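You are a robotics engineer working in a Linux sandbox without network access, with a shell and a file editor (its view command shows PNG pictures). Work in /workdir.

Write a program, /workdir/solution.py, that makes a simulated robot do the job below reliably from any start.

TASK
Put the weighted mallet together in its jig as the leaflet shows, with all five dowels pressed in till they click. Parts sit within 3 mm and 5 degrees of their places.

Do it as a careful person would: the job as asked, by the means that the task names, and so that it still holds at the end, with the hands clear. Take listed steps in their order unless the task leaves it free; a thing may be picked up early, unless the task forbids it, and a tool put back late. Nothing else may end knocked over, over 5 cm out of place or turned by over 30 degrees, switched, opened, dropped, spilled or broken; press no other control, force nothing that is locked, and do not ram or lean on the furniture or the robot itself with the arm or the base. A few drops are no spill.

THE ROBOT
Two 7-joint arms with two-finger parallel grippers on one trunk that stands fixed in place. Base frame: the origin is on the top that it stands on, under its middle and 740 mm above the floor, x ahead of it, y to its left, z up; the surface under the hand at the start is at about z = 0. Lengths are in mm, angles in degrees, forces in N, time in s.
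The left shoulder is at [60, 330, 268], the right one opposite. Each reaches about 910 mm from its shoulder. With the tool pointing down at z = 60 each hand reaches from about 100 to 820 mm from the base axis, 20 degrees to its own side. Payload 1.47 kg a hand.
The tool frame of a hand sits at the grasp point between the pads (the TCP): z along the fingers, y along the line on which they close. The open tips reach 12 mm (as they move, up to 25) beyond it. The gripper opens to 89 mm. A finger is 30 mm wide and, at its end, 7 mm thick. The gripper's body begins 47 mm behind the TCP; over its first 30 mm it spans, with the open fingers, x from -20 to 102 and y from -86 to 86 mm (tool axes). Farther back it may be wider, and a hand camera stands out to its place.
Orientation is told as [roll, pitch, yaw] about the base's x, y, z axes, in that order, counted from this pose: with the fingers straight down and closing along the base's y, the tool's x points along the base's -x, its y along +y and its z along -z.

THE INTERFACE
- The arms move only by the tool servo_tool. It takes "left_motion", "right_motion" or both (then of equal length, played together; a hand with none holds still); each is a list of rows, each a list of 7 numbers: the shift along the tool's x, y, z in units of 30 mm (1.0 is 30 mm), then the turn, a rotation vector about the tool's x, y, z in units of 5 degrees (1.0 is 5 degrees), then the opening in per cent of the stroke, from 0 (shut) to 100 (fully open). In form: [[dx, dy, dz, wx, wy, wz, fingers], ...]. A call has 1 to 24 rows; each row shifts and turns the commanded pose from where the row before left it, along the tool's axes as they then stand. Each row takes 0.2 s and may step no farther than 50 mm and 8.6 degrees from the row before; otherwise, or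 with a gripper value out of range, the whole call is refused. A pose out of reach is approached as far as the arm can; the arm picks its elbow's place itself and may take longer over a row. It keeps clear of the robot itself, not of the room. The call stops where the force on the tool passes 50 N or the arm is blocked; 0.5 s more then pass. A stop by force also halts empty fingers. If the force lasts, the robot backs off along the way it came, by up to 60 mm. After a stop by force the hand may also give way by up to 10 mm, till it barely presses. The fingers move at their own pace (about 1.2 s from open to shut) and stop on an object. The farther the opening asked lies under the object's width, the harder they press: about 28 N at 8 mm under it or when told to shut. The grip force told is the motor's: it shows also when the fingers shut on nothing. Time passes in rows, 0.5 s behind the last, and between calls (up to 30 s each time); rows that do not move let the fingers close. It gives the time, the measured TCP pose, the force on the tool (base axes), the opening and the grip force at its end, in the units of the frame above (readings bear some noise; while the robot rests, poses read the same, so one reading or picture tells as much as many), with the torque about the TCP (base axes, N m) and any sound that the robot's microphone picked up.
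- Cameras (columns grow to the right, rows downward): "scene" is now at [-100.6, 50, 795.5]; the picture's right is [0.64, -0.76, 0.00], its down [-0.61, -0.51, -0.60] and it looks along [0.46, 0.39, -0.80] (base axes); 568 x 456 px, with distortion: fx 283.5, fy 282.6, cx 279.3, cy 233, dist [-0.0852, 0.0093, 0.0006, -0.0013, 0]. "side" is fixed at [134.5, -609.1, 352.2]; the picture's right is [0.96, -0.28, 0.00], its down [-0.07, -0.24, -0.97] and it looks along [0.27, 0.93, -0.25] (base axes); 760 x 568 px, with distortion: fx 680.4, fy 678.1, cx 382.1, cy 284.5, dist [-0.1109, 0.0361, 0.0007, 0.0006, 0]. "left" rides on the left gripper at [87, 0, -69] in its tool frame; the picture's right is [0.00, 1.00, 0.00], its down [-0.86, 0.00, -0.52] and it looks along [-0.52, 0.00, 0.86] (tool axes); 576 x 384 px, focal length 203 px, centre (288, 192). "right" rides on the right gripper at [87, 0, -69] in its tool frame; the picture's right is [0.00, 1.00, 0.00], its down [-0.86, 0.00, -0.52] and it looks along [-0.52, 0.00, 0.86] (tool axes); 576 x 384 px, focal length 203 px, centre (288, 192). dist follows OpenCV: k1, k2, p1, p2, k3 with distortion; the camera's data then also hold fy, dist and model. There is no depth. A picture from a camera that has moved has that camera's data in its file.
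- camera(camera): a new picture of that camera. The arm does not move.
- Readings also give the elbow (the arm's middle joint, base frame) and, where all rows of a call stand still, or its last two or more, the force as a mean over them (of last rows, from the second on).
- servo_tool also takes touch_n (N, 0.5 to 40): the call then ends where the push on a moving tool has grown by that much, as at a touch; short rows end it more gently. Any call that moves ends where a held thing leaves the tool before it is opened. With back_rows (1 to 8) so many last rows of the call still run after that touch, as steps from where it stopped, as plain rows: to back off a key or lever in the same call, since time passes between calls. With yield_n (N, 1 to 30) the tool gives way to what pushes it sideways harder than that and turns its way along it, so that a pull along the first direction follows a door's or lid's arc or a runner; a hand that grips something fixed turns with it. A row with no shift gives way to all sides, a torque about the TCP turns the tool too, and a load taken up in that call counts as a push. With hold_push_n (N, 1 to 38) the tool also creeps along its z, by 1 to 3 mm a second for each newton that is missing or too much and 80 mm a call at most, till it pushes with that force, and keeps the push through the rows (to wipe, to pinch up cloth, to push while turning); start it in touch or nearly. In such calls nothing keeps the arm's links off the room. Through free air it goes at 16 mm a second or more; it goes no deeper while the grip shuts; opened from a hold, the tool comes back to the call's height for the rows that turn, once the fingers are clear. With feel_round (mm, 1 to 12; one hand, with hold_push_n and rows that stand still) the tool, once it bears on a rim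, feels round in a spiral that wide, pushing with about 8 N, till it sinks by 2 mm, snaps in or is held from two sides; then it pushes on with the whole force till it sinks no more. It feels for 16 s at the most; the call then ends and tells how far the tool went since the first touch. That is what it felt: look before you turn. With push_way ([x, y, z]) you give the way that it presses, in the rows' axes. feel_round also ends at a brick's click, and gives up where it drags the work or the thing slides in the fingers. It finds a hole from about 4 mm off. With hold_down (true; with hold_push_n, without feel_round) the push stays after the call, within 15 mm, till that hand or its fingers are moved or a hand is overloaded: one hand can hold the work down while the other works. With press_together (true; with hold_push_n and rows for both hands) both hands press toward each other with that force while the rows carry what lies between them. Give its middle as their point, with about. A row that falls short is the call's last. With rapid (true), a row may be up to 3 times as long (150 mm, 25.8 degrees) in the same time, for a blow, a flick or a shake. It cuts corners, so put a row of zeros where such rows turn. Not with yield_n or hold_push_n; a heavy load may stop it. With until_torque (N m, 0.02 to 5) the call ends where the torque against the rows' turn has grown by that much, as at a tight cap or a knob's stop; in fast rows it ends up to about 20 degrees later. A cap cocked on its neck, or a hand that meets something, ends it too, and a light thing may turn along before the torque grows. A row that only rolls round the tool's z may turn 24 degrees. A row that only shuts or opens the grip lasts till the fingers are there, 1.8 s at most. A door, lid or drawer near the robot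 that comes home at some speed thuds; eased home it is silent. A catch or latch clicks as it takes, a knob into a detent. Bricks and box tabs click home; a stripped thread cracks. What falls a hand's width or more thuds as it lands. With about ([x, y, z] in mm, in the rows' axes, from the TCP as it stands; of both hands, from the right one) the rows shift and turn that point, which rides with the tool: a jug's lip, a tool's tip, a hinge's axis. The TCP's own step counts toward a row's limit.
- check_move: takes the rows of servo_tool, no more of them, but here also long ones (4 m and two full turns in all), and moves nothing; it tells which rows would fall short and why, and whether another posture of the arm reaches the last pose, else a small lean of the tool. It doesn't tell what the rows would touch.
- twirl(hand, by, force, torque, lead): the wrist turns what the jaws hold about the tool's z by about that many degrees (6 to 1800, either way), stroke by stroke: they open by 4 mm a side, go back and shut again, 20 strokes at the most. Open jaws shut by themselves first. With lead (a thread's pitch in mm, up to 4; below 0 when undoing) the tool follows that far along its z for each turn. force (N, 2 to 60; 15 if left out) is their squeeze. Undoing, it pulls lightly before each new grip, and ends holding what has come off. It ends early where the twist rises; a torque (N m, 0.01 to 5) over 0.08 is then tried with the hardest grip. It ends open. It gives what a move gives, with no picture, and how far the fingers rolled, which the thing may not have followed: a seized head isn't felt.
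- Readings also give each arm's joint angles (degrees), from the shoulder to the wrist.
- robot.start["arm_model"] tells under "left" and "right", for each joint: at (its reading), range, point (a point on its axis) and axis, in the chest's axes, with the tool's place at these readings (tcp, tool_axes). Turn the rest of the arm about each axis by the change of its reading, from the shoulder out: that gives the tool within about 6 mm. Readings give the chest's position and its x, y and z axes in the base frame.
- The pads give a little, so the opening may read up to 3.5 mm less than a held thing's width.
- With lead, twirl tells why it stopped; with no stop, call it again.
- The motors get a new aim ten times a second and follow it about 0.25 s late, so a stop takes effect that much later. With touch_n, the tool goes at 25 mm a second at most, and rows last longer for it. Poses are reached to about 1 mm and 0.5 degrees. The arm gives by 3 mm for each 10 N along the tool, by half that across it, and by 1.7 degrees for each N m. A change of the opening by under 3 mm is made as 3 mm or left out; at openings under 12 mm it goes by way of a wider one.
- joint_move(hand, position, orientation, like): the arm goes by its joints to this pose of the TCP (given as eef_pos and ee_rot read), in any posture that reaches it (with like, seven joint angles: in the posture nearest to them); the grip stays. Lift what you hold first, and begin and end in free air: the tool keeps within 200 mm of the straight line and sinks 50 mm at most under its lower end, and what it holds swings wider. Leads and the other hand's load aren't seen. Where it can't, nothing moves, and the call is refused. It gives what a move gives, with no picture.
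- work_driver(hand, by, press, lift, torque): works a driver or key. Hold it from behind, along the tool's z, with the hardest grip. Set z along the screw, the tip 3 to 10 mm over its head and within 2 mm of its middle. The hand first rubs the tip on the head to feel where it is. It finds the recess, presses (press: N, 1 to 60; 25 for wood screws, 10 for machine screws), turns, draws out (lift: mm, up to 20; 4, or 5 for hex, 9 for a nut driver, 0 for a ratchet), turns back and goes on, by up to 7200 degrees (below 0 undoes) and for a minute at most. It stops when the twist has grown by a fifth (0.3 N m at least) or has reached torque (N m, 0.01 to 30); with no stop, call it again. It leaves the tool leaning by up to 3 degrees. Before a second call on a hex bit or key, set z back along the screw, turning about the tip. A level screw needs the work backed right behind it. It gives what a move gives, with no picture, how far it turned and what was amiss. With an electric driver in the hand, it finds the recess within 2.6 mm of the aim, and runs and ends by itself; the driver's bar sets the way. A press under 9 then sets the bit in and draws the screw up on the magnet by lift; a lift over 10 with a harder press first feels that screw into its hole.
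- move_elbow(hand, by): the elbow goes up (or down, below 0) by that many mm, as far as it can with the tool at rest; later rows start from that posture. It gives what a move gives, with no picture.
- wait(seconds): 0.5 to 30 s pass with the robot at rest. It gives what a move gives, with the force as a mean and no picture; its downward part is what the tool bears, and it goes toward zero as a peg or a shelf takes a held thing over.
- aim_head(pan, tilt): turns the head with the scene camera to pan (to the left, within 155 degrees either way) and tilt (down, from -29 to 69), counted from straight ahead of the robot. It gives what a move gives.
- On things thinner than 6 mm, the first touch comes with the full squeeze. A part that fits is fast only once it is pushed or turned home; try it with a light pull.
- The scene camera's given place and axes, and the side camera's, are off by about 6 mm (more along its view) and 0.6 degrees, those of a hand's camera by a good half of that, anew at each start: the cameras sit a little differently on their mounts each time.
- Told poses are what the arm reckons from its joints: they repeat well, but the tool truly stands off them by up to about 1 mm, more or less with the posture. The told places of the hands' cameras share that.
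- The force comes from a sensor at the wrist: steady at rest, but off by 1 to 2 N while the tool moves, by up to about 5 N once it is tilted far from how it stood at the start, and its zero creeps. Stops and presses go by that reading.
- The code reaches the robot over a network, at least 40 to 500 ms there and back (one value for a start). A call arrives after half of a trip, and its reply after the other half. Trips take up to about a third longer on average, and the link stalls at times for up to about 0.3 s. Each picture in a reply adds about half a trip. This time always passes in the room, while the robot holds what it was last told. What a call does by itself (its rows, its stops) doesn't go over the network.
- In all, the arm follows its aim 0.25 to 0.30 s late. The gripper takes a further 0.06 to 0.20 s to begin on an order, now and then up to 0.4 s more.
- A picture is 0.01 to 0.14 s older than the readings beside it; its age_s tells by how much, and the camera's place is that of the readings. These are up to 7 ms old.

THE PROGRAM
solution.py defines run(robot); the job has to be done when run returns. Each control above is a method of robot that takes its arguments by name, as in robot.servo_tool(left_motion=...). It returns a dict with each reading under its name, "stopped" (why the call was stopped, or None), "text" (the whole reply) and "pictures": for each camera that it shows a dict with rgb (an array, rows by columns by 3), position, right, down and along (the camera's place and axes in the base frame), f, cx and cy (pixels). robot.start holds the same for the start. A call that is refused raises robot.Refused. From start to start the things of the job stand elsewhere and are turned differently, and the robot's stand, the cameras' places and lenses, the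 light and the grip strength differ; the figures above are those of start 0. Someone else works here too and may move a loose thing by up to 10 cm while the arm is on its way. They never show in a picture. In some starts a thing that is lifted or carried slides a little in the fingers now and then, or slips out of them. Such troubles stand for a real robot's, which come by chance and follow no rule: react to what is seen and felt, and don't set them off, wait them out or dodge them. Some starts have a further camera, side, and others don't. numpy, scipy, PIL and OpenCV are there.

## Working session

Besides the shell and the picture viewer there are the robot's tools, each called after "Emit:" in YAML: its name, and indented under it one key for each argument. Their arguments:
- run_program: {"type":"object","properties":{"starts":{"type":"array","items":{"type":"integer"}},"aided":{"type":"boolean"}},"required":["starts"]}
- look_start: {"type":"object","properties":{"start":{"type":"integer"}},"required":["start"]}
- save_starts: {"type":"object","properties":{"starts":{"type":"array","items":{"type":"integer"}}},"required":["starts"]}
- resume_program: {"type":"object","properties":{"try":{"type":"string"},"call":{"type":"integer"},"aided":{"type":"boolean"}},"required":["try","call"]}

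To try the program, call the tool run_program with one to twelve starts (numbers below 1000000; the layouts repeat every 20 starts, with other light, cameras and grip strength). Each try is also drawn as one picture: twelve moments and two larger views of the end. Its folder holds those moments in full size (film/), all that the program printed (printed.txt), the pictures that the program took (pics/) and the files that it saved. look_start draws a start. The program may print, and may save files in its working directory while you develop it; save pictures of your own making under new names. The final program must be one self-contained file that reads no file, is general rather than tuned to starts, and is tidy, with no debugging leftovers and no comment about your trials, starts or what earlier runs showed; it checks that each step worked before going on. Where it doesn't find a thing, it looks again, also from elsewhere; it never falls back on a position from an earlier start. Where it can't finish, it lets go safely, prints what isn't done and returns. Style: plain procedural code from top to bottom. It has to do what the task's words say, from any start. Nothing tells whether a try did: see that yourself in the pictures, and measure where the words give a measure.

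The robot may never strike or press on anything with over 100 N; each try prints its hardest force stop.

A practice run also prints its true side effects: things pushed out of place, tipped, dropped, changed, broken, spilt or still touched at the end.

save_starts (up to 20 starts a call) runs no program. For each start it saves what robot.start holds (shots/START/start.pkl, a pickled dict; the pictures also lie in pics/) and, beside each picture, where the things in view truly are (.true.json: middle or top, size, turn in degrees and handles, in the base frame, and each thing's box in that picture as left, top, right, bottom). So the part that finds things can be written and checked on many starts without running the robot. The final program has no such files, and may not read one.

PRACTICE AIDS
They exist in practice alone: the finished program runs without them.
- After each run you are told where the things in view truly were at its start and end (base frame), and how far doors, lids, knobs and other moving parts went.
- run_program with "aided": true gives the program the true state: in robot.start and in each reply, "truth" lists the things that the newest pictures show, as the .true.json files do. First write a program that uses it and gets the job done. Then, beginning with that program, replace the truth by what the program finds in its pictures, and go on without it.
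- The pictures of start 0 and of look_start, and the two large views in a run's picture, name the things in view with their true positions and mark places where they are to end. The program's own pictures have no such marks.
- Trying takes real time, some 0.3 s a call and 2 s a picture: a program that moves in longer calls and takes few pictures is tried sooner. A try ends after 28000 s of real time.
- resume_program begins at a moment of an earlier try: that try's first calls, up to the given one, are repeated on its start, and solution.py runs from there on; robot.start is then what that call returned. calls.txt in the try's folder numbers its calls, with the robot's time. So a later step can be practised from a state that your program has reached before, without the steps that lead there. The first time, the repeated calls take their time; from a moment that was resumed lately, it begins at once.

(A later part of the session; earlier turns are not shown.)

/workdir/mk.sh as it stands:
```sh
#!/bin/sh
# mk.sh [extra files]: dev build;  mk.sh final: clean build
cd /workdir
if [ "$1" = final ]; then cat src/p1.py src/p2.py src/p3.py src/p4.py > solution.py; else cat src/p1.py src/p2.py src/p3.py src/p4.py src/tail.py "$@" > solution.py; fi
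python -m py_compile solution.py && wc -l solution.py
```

Emit:
run_program:
  starts: [121,126,130,132]
  aided: true

```text
start 121: the program ran to its end; ended at 945 s after 543 calls; force stops 0; side effects: none; picture: runs/021_start121/film.png
truly, at the start (base frame, mm): marked cheek middle [256.0, 422.0, 9.0], turned -132.0 degrees; mallet handle middle [348.0, 282.0, 11.0], turned -91.0 degrees; red cheek middle [411.0, 411.0, 9.0], turned -54.0 degrees; core block middle [209.0, -153.0, 11.0], turned -171.0 degrees; brass weight middle [369.0, -91.0, 11.0], turned 90.0 degrees; core block middle [233.0, 0.0, 11.0], turned 3.0 degrees; brass weight middle [366.0, -155.0, 11.0], turned 89.0 degrees; dowel middle [308.0, 12.0, 31.0], turned -90.0 degrees; dowel middle [344.0, -32.0, 31.0], turned -90.0 degrees; dowel middle [380.0, 12.0, 31.0], turned -90.0 degrees; dowel middle [416.0, -32.0, 31.0], turned -90.0 degrees; dowel middle [452.0, 12.0, 31.0], turned -90.0 degrees; leaflet middle [669.0, 73.0, 133.0], turned -87.0 degrees; vice screw middle [376.0, -251.0, 18.0], turned -89.0 degrees; vice screw middle [376.0, -321.0, 18.0], turned -91.0 degrees; vice screw middle [376.0, -386.0, 18.0], turned -88.0 degrees
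truly, at the end (base frame, mm): marked cheek middle [464.0, 150.0, 17.0], turned -90.0 degrees; mallet handle middle [370.0, 149.0, 37.0], turned -90.0 degrees; red cheek middle [465.0, 150.0, 57.0], turned 90.0 degrees; core block middle [465.0, 191.0, 37.0], turned -90.0 degrees; brass weight middle [464.0, 108.0, 37.0], turned 91.0 degrees; core block middle [465.0, 108.0, 37.0], turned 89.0 degrees; brass weight middle [465.0, 191.0, 37.0], turned 102.0 degrees; dowel middle [445.0, 190.0, 39.0], turned -70.0 degrees; dowel middle [445.0, 108.0, 39.0], turned -89.0 degrees; dowel middle [464.0, 149.0, 39.0], turned -79.0 degrees; dowel middle [484.0, 190.0, 39.0], turned -71.0 degrees; dowel middle [484.0, 108.0, 39.0], turned -90.0 degrees; leaflet middle [669.0, 73.0, 133.0], turned -87.0 degrees; vice screw middle [376.0, -386.0, 18.0], turned -88.0 degrees; vice screw middle [376.0, -321.0, 18.0], turned -91.0 degrees; vice screw middle [376.0, -251.0, 18.0], turned -89.0 degrees
The drag has no plan
The drag has no plan
The mallet is put together.
END [945s] real 519 looks 77

start 126: the program ran to its end; ended at 987 s after 613 calls; force stops 0; side effects: none; picture: runs/021_start126/film.png
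truly, at the start (base frame, mm): marked cheek middle [193.0, 530.0, 9.0], turned 15.0 degrees; mallet handle middle [182.0, 254.0, 11.0], turned 0.0 degrees; red cheek middle [368.0, 561.0, 9.0], turned 12.0 degrees; core block middle [324.0, 72.0, 11.0], turned 101.0 degrees; brass weight middle [247.0, 67.0, 11.0], turned -114.0 degrees; core block middle [437.0, 51.0, 11.0], turned -131.0 degrees; brass weight middle [238.0, 247.0, 11.0], turned 61.0 degrees; dowel middle [308.0, 212.0, 31.0], turned -90.0 degrees; dowel middle [344.0, 168.0, 31.0], turned -90.0 degrees; dowel middle [380.0, 212.0, 31.0], turned -90.0 degrees; dowel middle [416.0, 168.0, 31.0], turned -90.0 degrees; dowel middle [452.0, 212.0, 31.0], turned -90.0 degrees; vice screw middle [376.0, -51.0, 18.0], turned -89.0 degrees; vice screw middle [376.0, -121.0, 18.0], turned -91.0 degrees; leaflet middle [639.0, 285.0, 133.0], turned -93.0 degrees; vice screw middle [376.0, -186.0, 18.0], turned -88.0 degrees
truly, at the end (base frame, mm): marked cheek middle [465.0, 350.0, 17.0], turned 90.0 degrees; mallet handle middle [371.0, 350.0, 37.0], turned -90.0 degrees; red cheek middle [465.0, 350.0, 57.0], turned 90.0 degrees; core block middle [465.0, 391.0, 37.0], turned -90.0 degrees; brass weight middle [465.0, 309.0, 37.0], turned -117.0 degrees; core block middle [465.0, 309.0, 37.0], turned -90.0 degrees; brass weight middle [466.0, 391.0, 37.0], turned 145.0 degrees; dowel middle [445.0, 391.0, 39.0], turned -81.0 degrees; dowel middle [445.0, 309.0, 39.0], turned -42.0 degrees; dowel middle [465.0, 350.0, 39.0], turned -80.0 degrees; dowel middle [484.0, 391.0, 39.0], turned -90.0 degrees; dowel middle [484.0, 309.0, 39.0], turned -53.0 degrees; leaflet middle [639.0, 285.0, 133.0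], turned -93.0 degrees; padauk socket knob middle [365.0, -532.0, 17.0], turned -68.0 degrees; vice screw middle [376.0, -186.0, 18.0], turned -88.0 degrees; walnut socket knob middle [365.0, -668.0, 17.0], turned -79.0 degrees
Trying again, as joint_move was refused: it found no way there; nothing moved.
The drag has no plan
The mallet is put together.
END [987s] real 670 looks 89

start 130: the program ran to its end; ended at 913 s after 581 calls; force stops 0; side effects: none; picture: runs/021_start130/film.png
truly, at the start (base frame, mm): marked cheek middle [179.0, 460.0, 9.0], turned 136.0 degrees; mallet handle middle [337.0, 290.0, 11.0], turned -96.0 degrees; red cheek middle [422.0, 415.0, 9.0], turned 172.0 degrees; core block middle [177.0, 19.0, 11.0], turned -156.0 degrees; brass weight middle [255.0, -14.0, 11.0], turned -154.0 degrees; core block middle [399.0, -130.0, 11.0], turned -163.0 degrees; brass weight middle [334.0, 52.0, 11.0], turned 176.0 degrees; dowel middle [308.0, 12.0, 31.0], turned -90.0 degrees; dowel middle [344.0, -32.0, 31.0], turned -90.0 degrees; dowel middle [380.0, 12.0, 31.0], turned -90.0 degrees; dowel middle [416.0, -32.0, 31.0], turned -90.0 degrees; dowel middle [452.0, 12.0, 31.0], turned -90.0 degrees; leaflet middle [658.0, 231.0, 133.0], turned -86.0 degrees; vice screw middle [376.0, -251.0, 18.0], turned -89.0 degrees
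truly, at the end (base frame, mm): marked cheek middle [464.0, 150.0, 17.0], turned -90.0 degrees; mallet handle middle [370.0, 150.0, 37.0], turned -90.0 degrees; red cheek middle [464.0, 149.0, 57.0], turned -90.0 degrees; core block middle [465.0, 191.0, 37.0], turned -90.0 degrees; brass weight middle [464.0, 191.0, 37.0], turned -151.0 degrees; core block middle [464.0, 109.0, 37.0], turned -90.0 degrees; brass weight middle [464.0, 109.0, 37.0], turned 164.0 degrees; dowel middle [445.0, 191.0, 39.0], turned -88.0 degrees; dowel middle [445.0, 109.0, 39.0], turned -80.0 degrees; dowel middle [464.0, 150.0, 39.0], turned -88.0 degrees; dowel middle [484.0, 191.0, 39.0], turned -78.0 degrees; dowel middle [484.0, 109.0, 39.0], turned -80.0 degrees; leaflet middle [658.0, 231.0, 133.0], turned -86.0 degrees; vice screw middle [376.0, -386.0, 18.0], turned -88.0 degrees; vice screw middle [376.0, -321.0, 18.0], turned -91.0 degrees; vice screw middle [376.0, -251.0, 18.0], turned -89.0 degrees
The drag has no plan
The drag has no plan
The mallet is put together.
END [913s] real 546 looks 84

start 132: the program ran to its end; ended at 1173 s after 617 calls; force stops 0; side effects: none; picture: runs/021_start132/film.png
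truly, at the start (base frame, mm): marked cheek middle [240.0, 547.0, 9.0], turned -49.0 degrees; mallet handle middle [298.0, 385.0, 11.0], turned -84.0 degrees; red cheek middle [441.0, 514.0, 9.0], turned -94.0 degrees; core block middle [385.0, -67.0, 11.0], turned 37.0 degrees; brass weight middle [479.0, 33.0, 11.0], turned -133.0 degrees; core block middle [509.0, -72.0, 11.0], turned -50.0 degrees; brass weight middle [252.0, -37.0, 11.0], turned 69.0 degrees; dowel middle [308.0, 112.0, 31.0], turned -90.0 degrees; dowel middle [344.0, 68.0, 31.0], turned -90.0 degrees; dowel middle [380.0, 112.0, 31.0], turned -90.0 degrees; dowel middle [416.0, 68.0, 31.0], turned -90.0 degrees; dowel middle [452.0, 112.0, 31.0], turned -90.0 degrees; leaflet middle [662.0, 257.0, 133.0], turned -94.0 degrees; vice screw middle [376.0, -151.0, 18.0], turned -89.0 degrees; vice screw middle [376.0, -221.0, 18.0], turned -91.0 degrees; vice screw middle [376.0, -286.0, 18.0], turned -88.0 degrees
truly, at the end (base frame, mm): marked cheek middle [465.0, 251.0, 17.0], turned 90.0 degrees; mallet handle middle [370.0, 251.0, 37.0], turned -90.0 degrees; red cheek middle [464.0, 251.0, 57.0], turned -90.0 degrees; core block middle [465.0, 292.0, 37.0], turned 89.0 degrees; brass weight middle [464.0, 210.0, 37.0], turned -130.0 degrees; core block middle [464.0, 210.0, 37.0], turned 90.0 degrees; brass weight middle [465.0, 292.0, 37.0], turned 73.0 degrees; dowel middle [445.0, 292.0, 39.0], turned -49.0 degrees; dowel middle [445.0, 210.0, 39.0], turned -62.0 degrees; dowel middle [465.0, 251.0, 39.0], turned -87.0 degrees; dowel middle [484.0, 292.0, 39.0], turned -58.0 degrees; dowel middle [484.0, 210.0, 39.0], turned -68.0 degrees; leaflet middle [662.0, 257.0, 133.0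], turned -94.0 degrees; vice screw middle [376.0, -286.0, 18.0], turned -88.0 degrees; vice screw middle [376.0, -221.0, 18.0], turned -91.0 degrees; padauk socket knob middle [365.0, -632.0, 17.0], turned -68.0 degrees
The drag has no plan
The mallet is put together.
END [1172s] real 746 looks 92
```

```bash
cd /workdir && grep -h centr runs/021_*/log.txt | grep -v servo | paste - - | tr -d '[],' | awk '{printf "%s,%s>%s,%s  ",$2,$3,$5,$6}'; echo; for r in runs/021_*; do grep -v "jm \|look " $r/log.txt | grep -A6 "DRAG" | grep "DRAG\|seek found\|servo" | cut -c1-150 | sed 's/stopped in row.*//'; done | head -40; grep -B6 -A8 "REFUSED" runs/021_start126/log.txt | cut -c1-200
```

```text
1.4,0.9>0.0,0.4  -0.4,0.7>-0.1,0.6  0.1,0.2>0.2,0.2  0.1,-1.2>0.7,0.0  3.3,0.4>0.0,-0.2  0.3,1.9>-0.3,-0.5  -0.4,1.2>-0.5,0.4  -0.1,0.0>0.1,0.1  0.4,-2.1>0.2,0.0  -1.3,1.3>-0.3,0.8  0.3,0.6>0.5,0.6  3.4,1.7>0.1,-0.5  -0.4,-1.5>0.4,-0.5  -1.5,-1.4>0.3,-0.5  -2.0,-1.0>0.1,0.5  0.9,-0.7>-0.7,0.2  
  pick DRAG way [-13.0, -22.0, 0.0] head -120 weight [364.5, -155.0, 10.5] yaw -0.3 tilt 0.0 | err [-1.5, 0.0, -0.5] ttilt 0
  seek found weight [408.6, -195.0, 10.5] yaw 0.0 tilt 0.0 | err [-0.4, -0.0, -0.5] ttilt 0
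  pick DRAG way [-13.0, -22.0, 0.0] head -120 weight [367.5, -91.1, 10.5] yaw -0.3 tilt 0.0 | err [-1.5, -0.1, -0.5] ttilt 0
    servo [368.1, -91.2, 45.1] aim [368.2, -91.0, 41.2] F [0.3, -0.3, 1.2] gap 0.0  
  seek found weight [357.8, -111.9, 10.5] yaw 0.0 tilt 0.0 | err [-0.2, 0.1, -0.5] ttilt 0
  pick DRAG way [-13.0, -22.0, 0.0] head -120 block [323.7, 71.6, 11.0] yaw 10.8 tilt 0.0 | err [-0.3, -0.4, 0.0] dyaw -0.2 ttilt 0
    servo [323.8, 72.0, 46.3] aim [323.7, 72.2, 42.5] F [-0.7, -0.1, 0.8] gap 0.0  
  pick DRAG way [25.0, -0.0, 0.0] head -0 block [437.1, 50.3, 11.0] yaw 139.3 tilt 0.0 | err [0.1, -0.7, 0.0] dyaw 0.3 ttilt 0
    servo [437.2, 50.1, 46.1] aim [436.8, 50.0, 42.7] F [-0.7, 0.1, 0.5] gap 0.0  
  pick DRAG way [-13.0, -22.0, 0.0] head -120 weight [246.6, 67.4, 10.5] yaw -0.0 tilt 0.0 | err [-0.4, 0.4, -0.5] ttilt 0
    servo [246.2, 67.9, 45.3] aim [246.8, 67.4, 41.6] F [-0.8, 0.2, 1.1] gap 0.0  
  seek found weight [237.0, 46.4, 10.5] yaw 0.0 tilt 0.0 | err [0.0, 0.4, -0.5] ttilt 0
  pick DRAG way [-12.0, -22.0, 0.0] head -120 weight [255.7, -14.9, 10.5] yaw 0.5 tilt 0.0 | err [0.7, -0.9, -0.5] ttilt 0
    servo [255.9, -13.9, 45.3] aim [255.7, -13.5, 41.4] F [-0.1, 0.3, 0.6] gap 0.0  
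  seek found weight [244.3, -33.6, 10.5] yaw 0.0 tilt 0.0 | err [0.3, 0.4, -0.5] ttilt 0
  pick DRAG way [-120.0, -1.0, 0.0] head -180 weight [334.1, 51.8, 10.5] yaw 0.5 tilt 0.0 | err [0.1, -0.2, -0.5] ttilt 0
    servo [333.3, 52.6, 45.2] aim [333.4, 52.5, 40.6] F [0.0, 0.5, 0.4] gap 0.0  
  seek found weight [218.4, 50.5, 10.5] yaw 0.0 tilt 0.0 | err [0.4, 0.5, -0.5] ttilt 0
  pick DRAG way [-0.0, -25.0, 0.0] head -90 block [508.7, -72.1, 11.0] yaw 40.0 tilt 0.0 | err [-0.3, -0.1, 0.0] dyaw 0.0 ttilt 0
    servo [508.0, -72.1, 47.0] aim [508.2, -72.1, 42.5] F [0.0, 0.5, 1.1] gap 0.0  
  pick DRAG way [-13.0, -22.0, 0.0] head -120 weight [251.5, -37.9, 10.5] yaw -0.1 tilt 0.0 | err [-0.5, -0.9, -0.5] ttilt 0
    servo [252.0, -38.0, 46.0] aim [251.5, -37.5, 41.9] F [0.0, 0.7, 0.4] gap 0.0  
  seek found weight [240.8, -59.7, 10.5] yaw 0.0 tilt 0.0 | err [-0.2, -0.7, -0.5] ttilt 0
  pick DRAG way [-13.0, -22.0, 0.0] head -120 weight [479.1, 32.7, 10.5] yaw -0.1 tilt 0.0 | err [0.1, -0.3, -0.5] ttilt 0
    servo [478.8, 33.0, 46.3] aim [478.5, 33.2, 40.9] F [-0.4, 0.9, 0.7] gap 0.0  
  seek found weight [468.9, 11.9, 10.5] yaw 0.0 tilt 0.0 | err [-0.1, -1.1, -0.5] ttilt 0
    jm left [390.0, 118.0, 155.0] like [18.0, -15.0, -3.0, 154.0, -109.0, -11.0, -53.0] got [14.0, -15.0, 1.0, 154.0, -110.0, -12.0, -52.0] 
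    jm left [182.0, 220.0, 99.0] like [22.0, -23.0, 0.0, 163.0, -164.0, -37.0, -81.0] got [20.0, -23.0, 1.0, 163.0, -163.0, -37.0, -83.0] 
    look 38 line_up_over [403s]
  confirm True [0.61, 0.56, 0.39] handle [181.5, 254.7, 11.0] yaw 88.9 tilt 0.0 | err [-0.5, 0.7, -0.0] dyaw -1.1 ttilt 0
  pick left final head 89 tilt 10 w 32.0+12 tcp [-129.2, 0.0, 33.8]
    jm left [365.0, 177.0, 195.0] like [28.0, -19.0, -12.0, 142.0, -163.0, -29.0, -29.0] got [24.0, -18.0, -9.0, 142.0, -161.0, -30.0, -31.0] 
    REFUSED joint_move was refused: it found no way there; nothing moved [24.0, -18.0, -9.0, 142.0, -161.0, -30.0, -31.0] -> [34.0, -1.0, -32.0, 135.0, -163.0, -42.0, 64.0] [356.0, 254.0, 135.0]
Trying again, as joint_move was refused: it found no way there; nothing moved.
    jm left [182.0, 220.0, 116.0] like [23.0, -26.0, 0.0, 162.0, -166.0, -41.0, -78.0] got [22.0, -26.0, 0.0, 162.0, -165.0, -41.0, -78.0] 
    servo [181.6, 219.4, 34.4] aim [182.0, 220.3, 30.8] F [0.0, 0.1, -0.9] gap 32.0  stopped in row 12 (left hand): the force on the tool changed by as muc
    jm left [186.0, 42.0, 208.0] like [32.0, -27.0, -7.0, 164.0, -113.0, -40.0, -40.0] got [32.0, -27.0, -7.0, 163.0, -113.0, -40.0, -39.0] 
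    jm left [286.0, -21.0, 356.0] like [44.0, -28.0, -14.0, 164.0, -60.0, -42.0, 1.0] got [43.0, -28.0, -13.0, 164.0, -60.0, -42.0, 2.0] 
    jm left [389.0, 277.0, 178.0] like [77.0, -33.0, -33.0, 165.0, 97.0, -45.0, 124.0] got [73.0, -31.0, -30.0, 165.0, 98.0, -43.0, 124.0] 
    jm left [182.0, 262.0, 97.0] like [88.0, -34.0, -40.0, 166.0, 150.0, -46.0, 165.0] got [83.0, -32.0, -37.0, 165.0, 153.0, -44.0, 161.0] 
    look 39 line_up_over [441s]
```

```bash
cd /workdir && cp -r src bak/src_f && ./mk.sh final && wc -l solution.py && python -m py_compile solution.py && (python -m pyflakes solution.py 2>&1 | head -20); sed -n 1,420p solution.py
```

```text
1687 solution.py
1687 solution.py
python3.13: No module named pyflakes
"""Puts the weighted mallet together in its jig.

The left hand assembles; the right hand only fetches what the left cannot reach. Parts are
found and measured by fitting their edges in the pictures of the hand cameras.
Poses are 4x4 matrices in the base frame, lengths are in mm and angles in degrees.
"""
import itertools
import math

import cv2
import numpy as np
from scipy import fft, ndimage
from scipy.sparse.csgraph import dijkstra
from scipy.spatial import ConvexHull
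from scipy.spatial.transform import Rotation

# ---------------------------------------------------------------- The kit and the room

DOWEL_HOLES = [(-19.5, 41), (-19.5, -41), (0, 0), (19.5, 41), (19.5, -41)]
RACK_HOLES = [(-72, 22), (-36, -22), (0, 22), (36, -22), (72, 22)]
CHEEK = dict(boxes=[(-29, 29, -65, 65, 0, 18)], holes=[(x, y, 5.2) for x, y in DOWEL_HOLES], period=180)

# A thing's frame lies in its underside and is turned as the thing sits in the jig.
# boxes: x0, x1, y0, y1, z0, z1; holes: x, y, radius, in the top of the first box;
# pocket: half its width and length, and its floor; period: the turn that leaves the thing the same;
# turns: how a fixture may stand; hold: the x at which it is best held; eased: how much its edges are taken off;
# hue: log(red / green) and log(green / blue) against the table's, and their spreads;
# vivid: how much more a find counts if it has this telling hue.
KINDS = {
    'jig': dict(boxes=[(-225, 48, -85, 85, 0, 16), (-210, -185, -17.5, 17.5, 16, 26),
                       (-210, -185, 17.5, 40, 16, 32), (-210, -185, -40, -17.5, 16, 32)],
                holes=[(x, y, 3.7) for x in (-213, 39) for y in (-75, 75)], pocket=(30, 66, 8),
                turns=(-15, 15), hue=(0.14, 0.29, 0.08, 0.1)),
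    'rack': dict(boxes=[(-88, 88, -36, 36, 0, 20)], holes=[(x, y, 5.5) for x, y in RACK_HOLES],
                 turns=(-15, 15), hue=(0.18, 0.29, 0.08, 0.1)),
    'marked cheek': dict(CHEEK, hue=(0.25, 0.18, 0.1, 0.08)),
    'red cheek': dict(CHEEK, hue=(0.66, 0.2, 0.18, 0.12)),
    'handle': dict(boxes=[(-35.5, 35.5, -16, 16, 0, 22), (-224, -35.5, -16, 16, 0, 22)], holes=[(0, 0, 5.5)],
                   bevels=[0, 5], period=360, hold=-88, hue=(0.11, 0.27, 0.08, 0.1)),
    'block': dict(boxes=[(-29, 29, -24, 24, 0, 22)], holes=[(-19.5, 0, 5.5), (0, 0, 10.5), (19.5, 0, 5.5)],
                  eased=0.3, period=180, hue=(0.11, 0.28, 0.08, 0.1)),
    'weight': dict(boxes=[(-10, 10, -10, 10, 0, 21)], radius=10, chamfer=1.5, holes=[(0, 0, 8.7)],
                   hue=(0.25, 1.0, 0.13, 0.29), vivid=1.4),
    'dowel': dict(boxes=[(-5, 5, -5, 5, 0, 54)], radius=5, chamfer=1.5, hue=(0.24, 0.36, 0.09, 0.11)),
    'leaflet': dict(boxes=[(-6, 150, -222, 222, 0, 336)]),
    'wall': dict(boxes=[(-1500, 1500, 0, 300, -100, 1500)]),
    'column': dict(boxes=[(-52, 52, -52, 52, 0, 200), (-64, 64, -64, 64, 0, 16)], radius=52),
    'trunk': dict(boxes=[(-45, 45, -45, 45, 0, 900)], radius=45),
    'link': dict(radius=95),
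}
LEAFLET_LEAN = 36
LOOSE_PARTS = ['marked cheek', 'red cheek', 'handle', 'block', 'block', 'weight', 'weight']

# The leaflet's steps: the part, its x and y in the jig, and the heights of its underside
# when seated, where it first meets the work, and where the fingers let it go.
STEPS = ([('marked cheek', 0, 0, 8, 16, 12)]
         + [('dowel', x, y, 12, 26, 17) for x, y in DOWEL_HOLES]
         + [('handle', 0, 0, 26, 66, 26)]
         + [('block', 0, y, 26, 66, 26) for y in (41, -41)]
         + [('weight', 0, y, 26, 48, 40) for y in (41, -41)]
         + [('red cheek', 0, 0, 48, 66, 48)])

SHOULDERS = {'left': np.array([60.0, 330.0, 268.0]), 'right': np.array([60.0, -330.0, 268.0])}
OTHER = {'left': 'right', 'right': 'left'}
STROKE = 88.7
CARRY_HEIGHT = 82
CLUTTER_HEIGHT = 45
TRAVEL_ROOM = (25, 12, 45)
SURE = 0.3
CERTAIN = 0.45
PLAIN = 0.6

robot_state = {}
things = []
chance = np.random.default_rng(0)


class Trouble(Exception):
    """Something did not go as it should; the step can be tried again."""


class Refusal(Trouble):
    """A move cannot be made; nothing has gone wrong by it."""


# ---------------------------------------------------------------- Geometry

def shift(x=0.0, y=0.0, z=0.0):
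    pose = np.eye(4)
    pose[:3, 3] = x, y, z
    return pose


def turn(x=0.0, y=0.0, z=0.0):
    """The pose that turns by this rotation vector."""
    pose = np.eye(4)
    pose[:3, :3] = cv2.Rodrigues(np.radians([x, y, z]))[0]
    return pose


def inverse(pose):
    back = np.eye(4)
    back[:3, :3] = pose[:3, :3].T
    back[:3, 3] = -pose[:3, 3] @ pose[:3, :3]
    return back


def carried(pose, points):
    return np.asarray(points, float) @ pose[:3, :3].T + pose[:3, 3]


def unit(vectors):
    return vectors / (np.linalg.norm(vectors, axis=-1, keepdims=True) + 1e-12)


def angle_between(a, b):
    return math.degrees(math.acos(np.clip(unit(np.asarray(a, float)) @ unit(np.asarray(b, float)), -1, 1)))


def turn_between(a, b):
    """The rotation vector from pose a to pose b, in the axes of a."""
    return Rotation.from_matrix(a[:3, :3].T @ b[:3, :3]).as_rotvec(degrees=True)


def tilt_of(pose):
    return angle_between(pose[:3, 2], (0, 0, 1))


def heading_of(vector):
    return math.degrees(math.atan2(vector[1], vector[0]))


FINGERS_DOWN = turn(y=180)


def pointing_down(heading):
    """The fingers straight down, with the camera on the side of this heading."""
    return turn(z=heading + 180) @ FINGERS_DOWN


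def box_corners(box):
    return np.array(list(itertools.product(box[0:2], box[2:4], box[4:6])), float)


def box_skin(box, spacing):
    """Points all over the faces of a box."""
    ticks = [np.linspace(a, b, max(2, math.ceil((b - a) / spacing) + 1)) for a, b in zip(box[0::2], box[1::2])]
    points = np.array(list(itertools.product(*ticks)))
    return points[(np.isclose(points, box[0::2]) | np.isclose(points, box[1::2])).any(1)]


def is_round(thing):
    return 'radius' in KINDS[thing['kind']]


def body_corners(kind):
    """The corners of each convex body of a kind."""
    spec = KINDS[kind]
    if 'radius' in spec:
        radius, chamfer, height = spec['radius'], spec['chamfer'], spec['boxes'][0][5]
        rings = [(radius - chamfer, 0), (radius, chamfer), (radius, height - chamfer), (radius - chamfer, height)]
        angles = np.radians(np.arange(0, 360, 18))
        return [np.array([(r * math.cos(a), r * math.sin(a), z) for r, z in rings for a in angles])]
    bodies = []
    for box, bevel in itertools.zip_longest(spec['boxes'], spec.get('bevels', []), fillvalue=0):
        narrow = np.add(box, (0, 0, bevel, -bevel, 0, 0))
        low = np.add(box, (0, 0, 0, 0, bevel, -bevel))
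        bodies.append(np.unique(np.vstack([box_corners(narrow), box_corners(low)]), axis=0))
    return bodies


def edge_samples(a, b, normal_a, normal_b):
    count = max(1, round(np.linalg.norm(b - a) / 5))
    return [np.r_[a + (b - a) * (i + 0.5) / count, unit(b - a), normal_a, normal_b] for i in range(count)]


def model_edges(kind):
    """Rows of points on a kind's edges: place, direction, and the normals of the two faces."""
    spec, rows = KINDS[kind], []
    for corners in body_corners(kind):
        hull = ConvexHull(corners)
        normals = hull.equations[:, :3]
        for i, neighbours in enumerate(hull.neighbors):
            for j in neighbours:
                if j > i and normals[i] @ normals[j] < 0.999:
                    ends = corners[np.intersect1d(hull.simplices[i], hull.simplices[j])]
                    rows += edge_samples(*ends - spec.get('eased', 0) * (normals[i] + normals[j]), normals[i], normals[j])
    top, up, down = spec['boxes'][0][5], (0, 0, 1), (0, 0, -1)
    for x, y, radius in spec.get('holes', []):
        for a in np.linspace(0, 2 * np.pi, 12 if radius < 8 else 20, endpoint=False):
            c, s = math.cos(a), math.sin(a)
            rows.append(np.r_[x + radius * c, y + radius * s, top, -s, c, 0, up, down])
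    if 'pocket' in spec:
        x, y, _ = spec['pocket']
        rim = np.array([(x, y, top), (-x, y, top), (-x, -y, top), (x, -y, top)], float)
        for a, b in zip(rim, np.roll(rim, 1, axis=0)):
            rows += edge_samples(a, b, up, down)
    return np.array(rows)


def prepare_models():
    for kind, spec in KINDS.items():
        if 'hue' in spec:
            spec['edges'] = model_edges(kind)
            spec['corners'] = np.vstack(body_corners(kind))
            spec['middle'] = (spec['corners'].min(0) + spec['corners'].max(0)) / 2
            spec['skin'] = np.vstack([box_skin(box, 10) for box in spec['boxes']])
            if 'radius' in spec:
                ring = [turn(z=a)[:2, 0] * spec['radius'] for a in range(0, 360, 45)]
                spec['skin'] = np.array([(x, y, z) for x, y in ring for z in np.linspace(0, spec['boxes'][0][5], 7)])


def resting_pose(kind, stance):
    """The pose of a thing that is turned by stance and rests with its middle over the origin."""
    pose = stance @ shift(*-KINDS[kind]['middle'])
    return shift(z=-carried(pose, KINDS[kind]['corners'])[:, 2].min()) @ pose


def middle_of(thing):
    return carried(thing['pose'], KINDS[thing['kind']]['middle'])


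def foot_of(thing):
    return carried(thing['pose'], KINDS[thing['kind']]['corners'])[:, 2].min()


def all_of(kind):
    return [thing for thing in things if thing['kind'] == kind]


def others_than(*left_out):
    return [thing for thing in things if all(thing is not out for out in left_out) and not thing.get('lost')]


def hollow_boxes(spec):
    """The boxes of a kind, with its pocket left free."""
    if 'pocket' not in spec:
        return spec['boxes']
    (x0, x1, y0, y1, z0, z1), (x, y, floor) = spec['boxes'][0], spec['pocket']
    return [(x0, -x, y0, y1, z0, z1), (x, x1, y0, y1, z0, z1), (x0, x1, y0, -y, z0, z1), (x0, x1, y, y1, z0, z1),
            (x0, x1, y0, y1, -20, floor)] + spec['boxes'][1:]


def solids_of(chosen):
    """The boxes of these things: frames that map points into them, half sizes, corner radii."""
    frames, halves, radii = [], [], []
    for thing in chosen:
        spec = KINDS[thing['kind']]
        for box in thing.get('boxes') or hollow_boxes(spec):
            low, high = np.array(box[0::2], float), np.array(box[1::2], float)
            frames.append(inverse(thing['pose'] @ shift(*(low + high) / 2)))
            halves.append((high - low) / 2)
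            radii.append(spec.get('radius', 0.0))
    return np.reshape(frames, (-1, 4, 4)), np.reshape(halves, (-1, 3)), np.array(radii, float)


def corner_distance(a, b):
    """How far a point is outside a square corner, from how far it is beyond each of its sides."""
    return np.sqrt(np.maximum(a, 0) ** 2 + np.maximum(b, 0) ** 2) + np.minimum(np.maximum(a, b), 0)


def solid_distances(points, solids):
    """For each solid, the distances of the points from it."""
    frames, halves, radii = solids
    x, y, z = (np.abs(frames[:, :3, :3] @ points.T + frames[:, :3, 3:]) - halves[..., None]).transpose(1, 0, 2)
    sideways = corner_distance(x + radii[:, None], y + radii[:, None]) - radii[:, None]
    return corner_distance(sideways, z)


def solids_near(solids, point, reach):
    near = solid_distances(np.array([point]), solids)[:, 0] < reach
    return tuple(part[near] for part in solids)


def clearances(points, solids):
    """How far each point is from the nearest solid or the table."""
    return np.vstack([solid_distances(points, solids), points[:, 2]]).min(0)


# ---------------------------------------------------------------- The shape and reach of the arms

def fingertip(gap):
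    """How far the tips stand beyond the TCP at this opening."""
    return -29.9 + math.sqrt(55 ** 2 - ((gap - 17) / 2) ** 2)


def finger_boxes(gap, grow=0.0):
    """Pads, knuckles and links of both fingers, widened outward by grow."""
    tip, boxes = fingertip(gap), []
    for thickness, start, end in ((7.5, 0, 16), (13, 16, 37), (22, 37, 52), (42, 52, 110)):
        inner, outer = gap / 2, gap / 2 + thickness + grow
        for y0, y1 in ((inner, outer), (-outer, -inner)):
            boxes.append((-15 - grow, 15 + grow, y0, y1, tip - end, tip - start))
    return boxes


def hand_points(gap, grow=0.0):
    """Points all over the gripper and its camera, in the tool frame."""
    known, key = robot_state['hand points'], (round(gap), grow)
    if key not in known:
        body = [(-24, 24, -56, 56, -80, -47), (-39, 39, -56, 56, -180, -80), (39, 103, -25, 25, -115, -59)]
        fingers = finger_boxes(gap, grow)
        known[key] = np.vstack([box_skin(box, 6) for box in fingers[:4]]
                               + [box_skin(box, 12) for box in fingers[4:6]]
                               + [box_skin(box, 22) for box in fingers[6:] + body])
    return known[key]


def forward(hand, joints):
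    """The tool's pose at these joint angles, and a point and the axis of each joint."""
    model = robot_state['model'][hand]
    rotation, offset, points, axes = np.eye(3), np.array([0, 0, SHOULDERS[hand][2]]), [], []
    for point, axis, change in zip(model['point'], model['axis'], np.radians(joints - model['at'])):
        points.append(rotation @ point + offset)
        axes.append(rotation @ axis)
        rotation = rotation @ cv2.Rodrigues(axis * change)[0]
        offset = points[-1] - rotation @ point
    tool = shift(*(rotation @ model['tcp'] + offset))
    tool[:3, :3] = rotation @ model['tool_axes'].T
    return tool, np.array(points), np.array(axes)


def solve_joints(hand, tool, seed):
    """Joint angles near the seed that give this pose with the seed's third joint, or None."""
    joints, free = np.array(seed, float), [0, 1, 3, 4, 5, 6]
    for _ in range(30):
        now, points, axes = forward(hand, joints)
        error = np.r_[(tool[:3, 3] - now[:3, 3]) / 300, cv2.Rodrigues(tool[:3, :3] @ now[:3, :3].T)[0][:, 0]]
        if np.abs(error).max() < 3e-4:
            joints = (joints + 180) % 360 - 180
            return joints if within_limits(hand, joints) else None
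        jacobian = np.vstack([np.cross(axes, now[:3, 3] - points).T / 300, axes.T])[:, free]
        step = jacobian.T @ np.linalg.solve(jacobian @ jacobian.T + 1e-4 * np.eye(6), error)
        joints[free] += np.degrees(step) * min(1, 0.5 / np.abs(step).max())
    return None


def within_limits(hand, joints):
    """Whether the joints are in their ranges, with the upper arm well away from the trunk."""
    low, high = robot_state['model'][hand]['range'].T
    return np.all((joints > low + 2.5) & (joints < high - 2.5)) and abs(joints[0]) < 130 and joints[1] > -74


def arm_balls(hand, joints):
    """The tool's pose, and the centres and radii of balls that cover the arm from the shoulder on."""
    tool, points, axes = forward(hand, joints)
    shoulder, elbow, wrist = points[1] - 68 * axes[1], points[3] + 75 * axes[3], points[5]
    centres = [points[1], shoulder, *np.linspace(shoulder, points[2], 4)[1:], points[3],
               *np.linspace(elbow, wrist, 5), wrist - 60 * axes[5], points[6], points[6] + 60 * tool[:3, 2]]
    return tool, np.array(centres), np.array([58] * 5 + [55] * 3 + [48] * 4 + [45] * 2)


def arm_bodies(hand, joints):
    """An arm as things for the other arm to keep clear of, with the wide berth that the robot asks for."""
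    tool, centres, radii = arm_balls(hand, joints)
    links = [dict(kind='link', pose=shift(*centre), boxes=[(-r - 52, r + 52, -r - 52, r + 52, -r - 25, r + 25)])
             for centre, r in zip(centres, radii)]
    return links + [dict(kind='wall', pose=tool, boxes=[(-40, 103, -88, 88, -180, 25)])]


def arm_clearance(hand, joints, solids):
    """How far the arm is from the solids, and its wrist from its own shoulder."""
    _, centres, radii = arm_balls(hand, joints)
    own = np.linalg.norm(centres[:3, None] - centres[None, -4:], axis=2) - radii[:3, None] - radii[None, -4:]
    return min((clearances(centres[2:-1], solids) - radii[2:-1]).min(), own.min() + 15)


def side_of(joints):
    """Whether the wrist is upright (0) or turned over to one side (1 or -1). A held thing bars a change of that."""
    return int(np.sign(joints[4])) if abs(joints[4]) > 90 else 0


def keeps_side(joints, wrist):
    return 98 < wrist * joints[4] < 168 if wrist else abs(joints[4]) < 82


def posture_for(hand, tools, solids, wrist):
    """Joint angles for the last of these poses, in a posture that reaches all of them safely; or None."""
    reach = max(np.linalg.norm(carried(tool, (0, 0, -247)) - SHOULDERS[hand]) for tool in tools)
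    if reach > 700:
        return None
    side = -1 if hand == 'left' else 1
    bearing = heading_of(carried(tools[0], (0, 0, -247)) - SHOULDERS[hand])
    roll = side * (bearing - heading_of(tools[0][:3, 1]) - 90)
    for swivel in (25, -25, 0, 40, -40, 55, -55, 75, -75) if wrist else (0, 20, -20, 40, -40, 60, -60, 80, -80):
        joints = np.array([side * bearing - swivel, -10, swivel, 135, 0, 50, roll], float)
        if wrist:
            joints += (0, -10, 0, 20, 180, -90, 180)
        for tool in tools:
            joints = solve_joints(hand, tool, joints)
            if joints is None or not keeps_side(joints, wrist) or arm_clearance(hand, joints, solids) < 25:
                break
        else:
            return joints
    return None


# ---------------------------------------------------------------- Moving

def reading(hand, name):
    return np.array(robot_state['reading'][f'{hand}_{name}'], float)


def joints_of(hand):
    return reading(hand, 'joint angles')


def gap_of(hand):
    return float(reading(hand, 'finger_gap'))


def tool_of(hand):
    tool = shift(*reading(hand, 'eef_pos'))
    tool[:3, :3] = Rotation.from_euler('xyz', reading(hand, 'ee_rot'), degrees=True).as_matrix()
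    return tool @ FINGERS_DOWN


def load_of(hand):
    """What this hand holds: the thing, its pose in the tool frame and its width; or None."""
    return robot_state['load'].get(hand)
```

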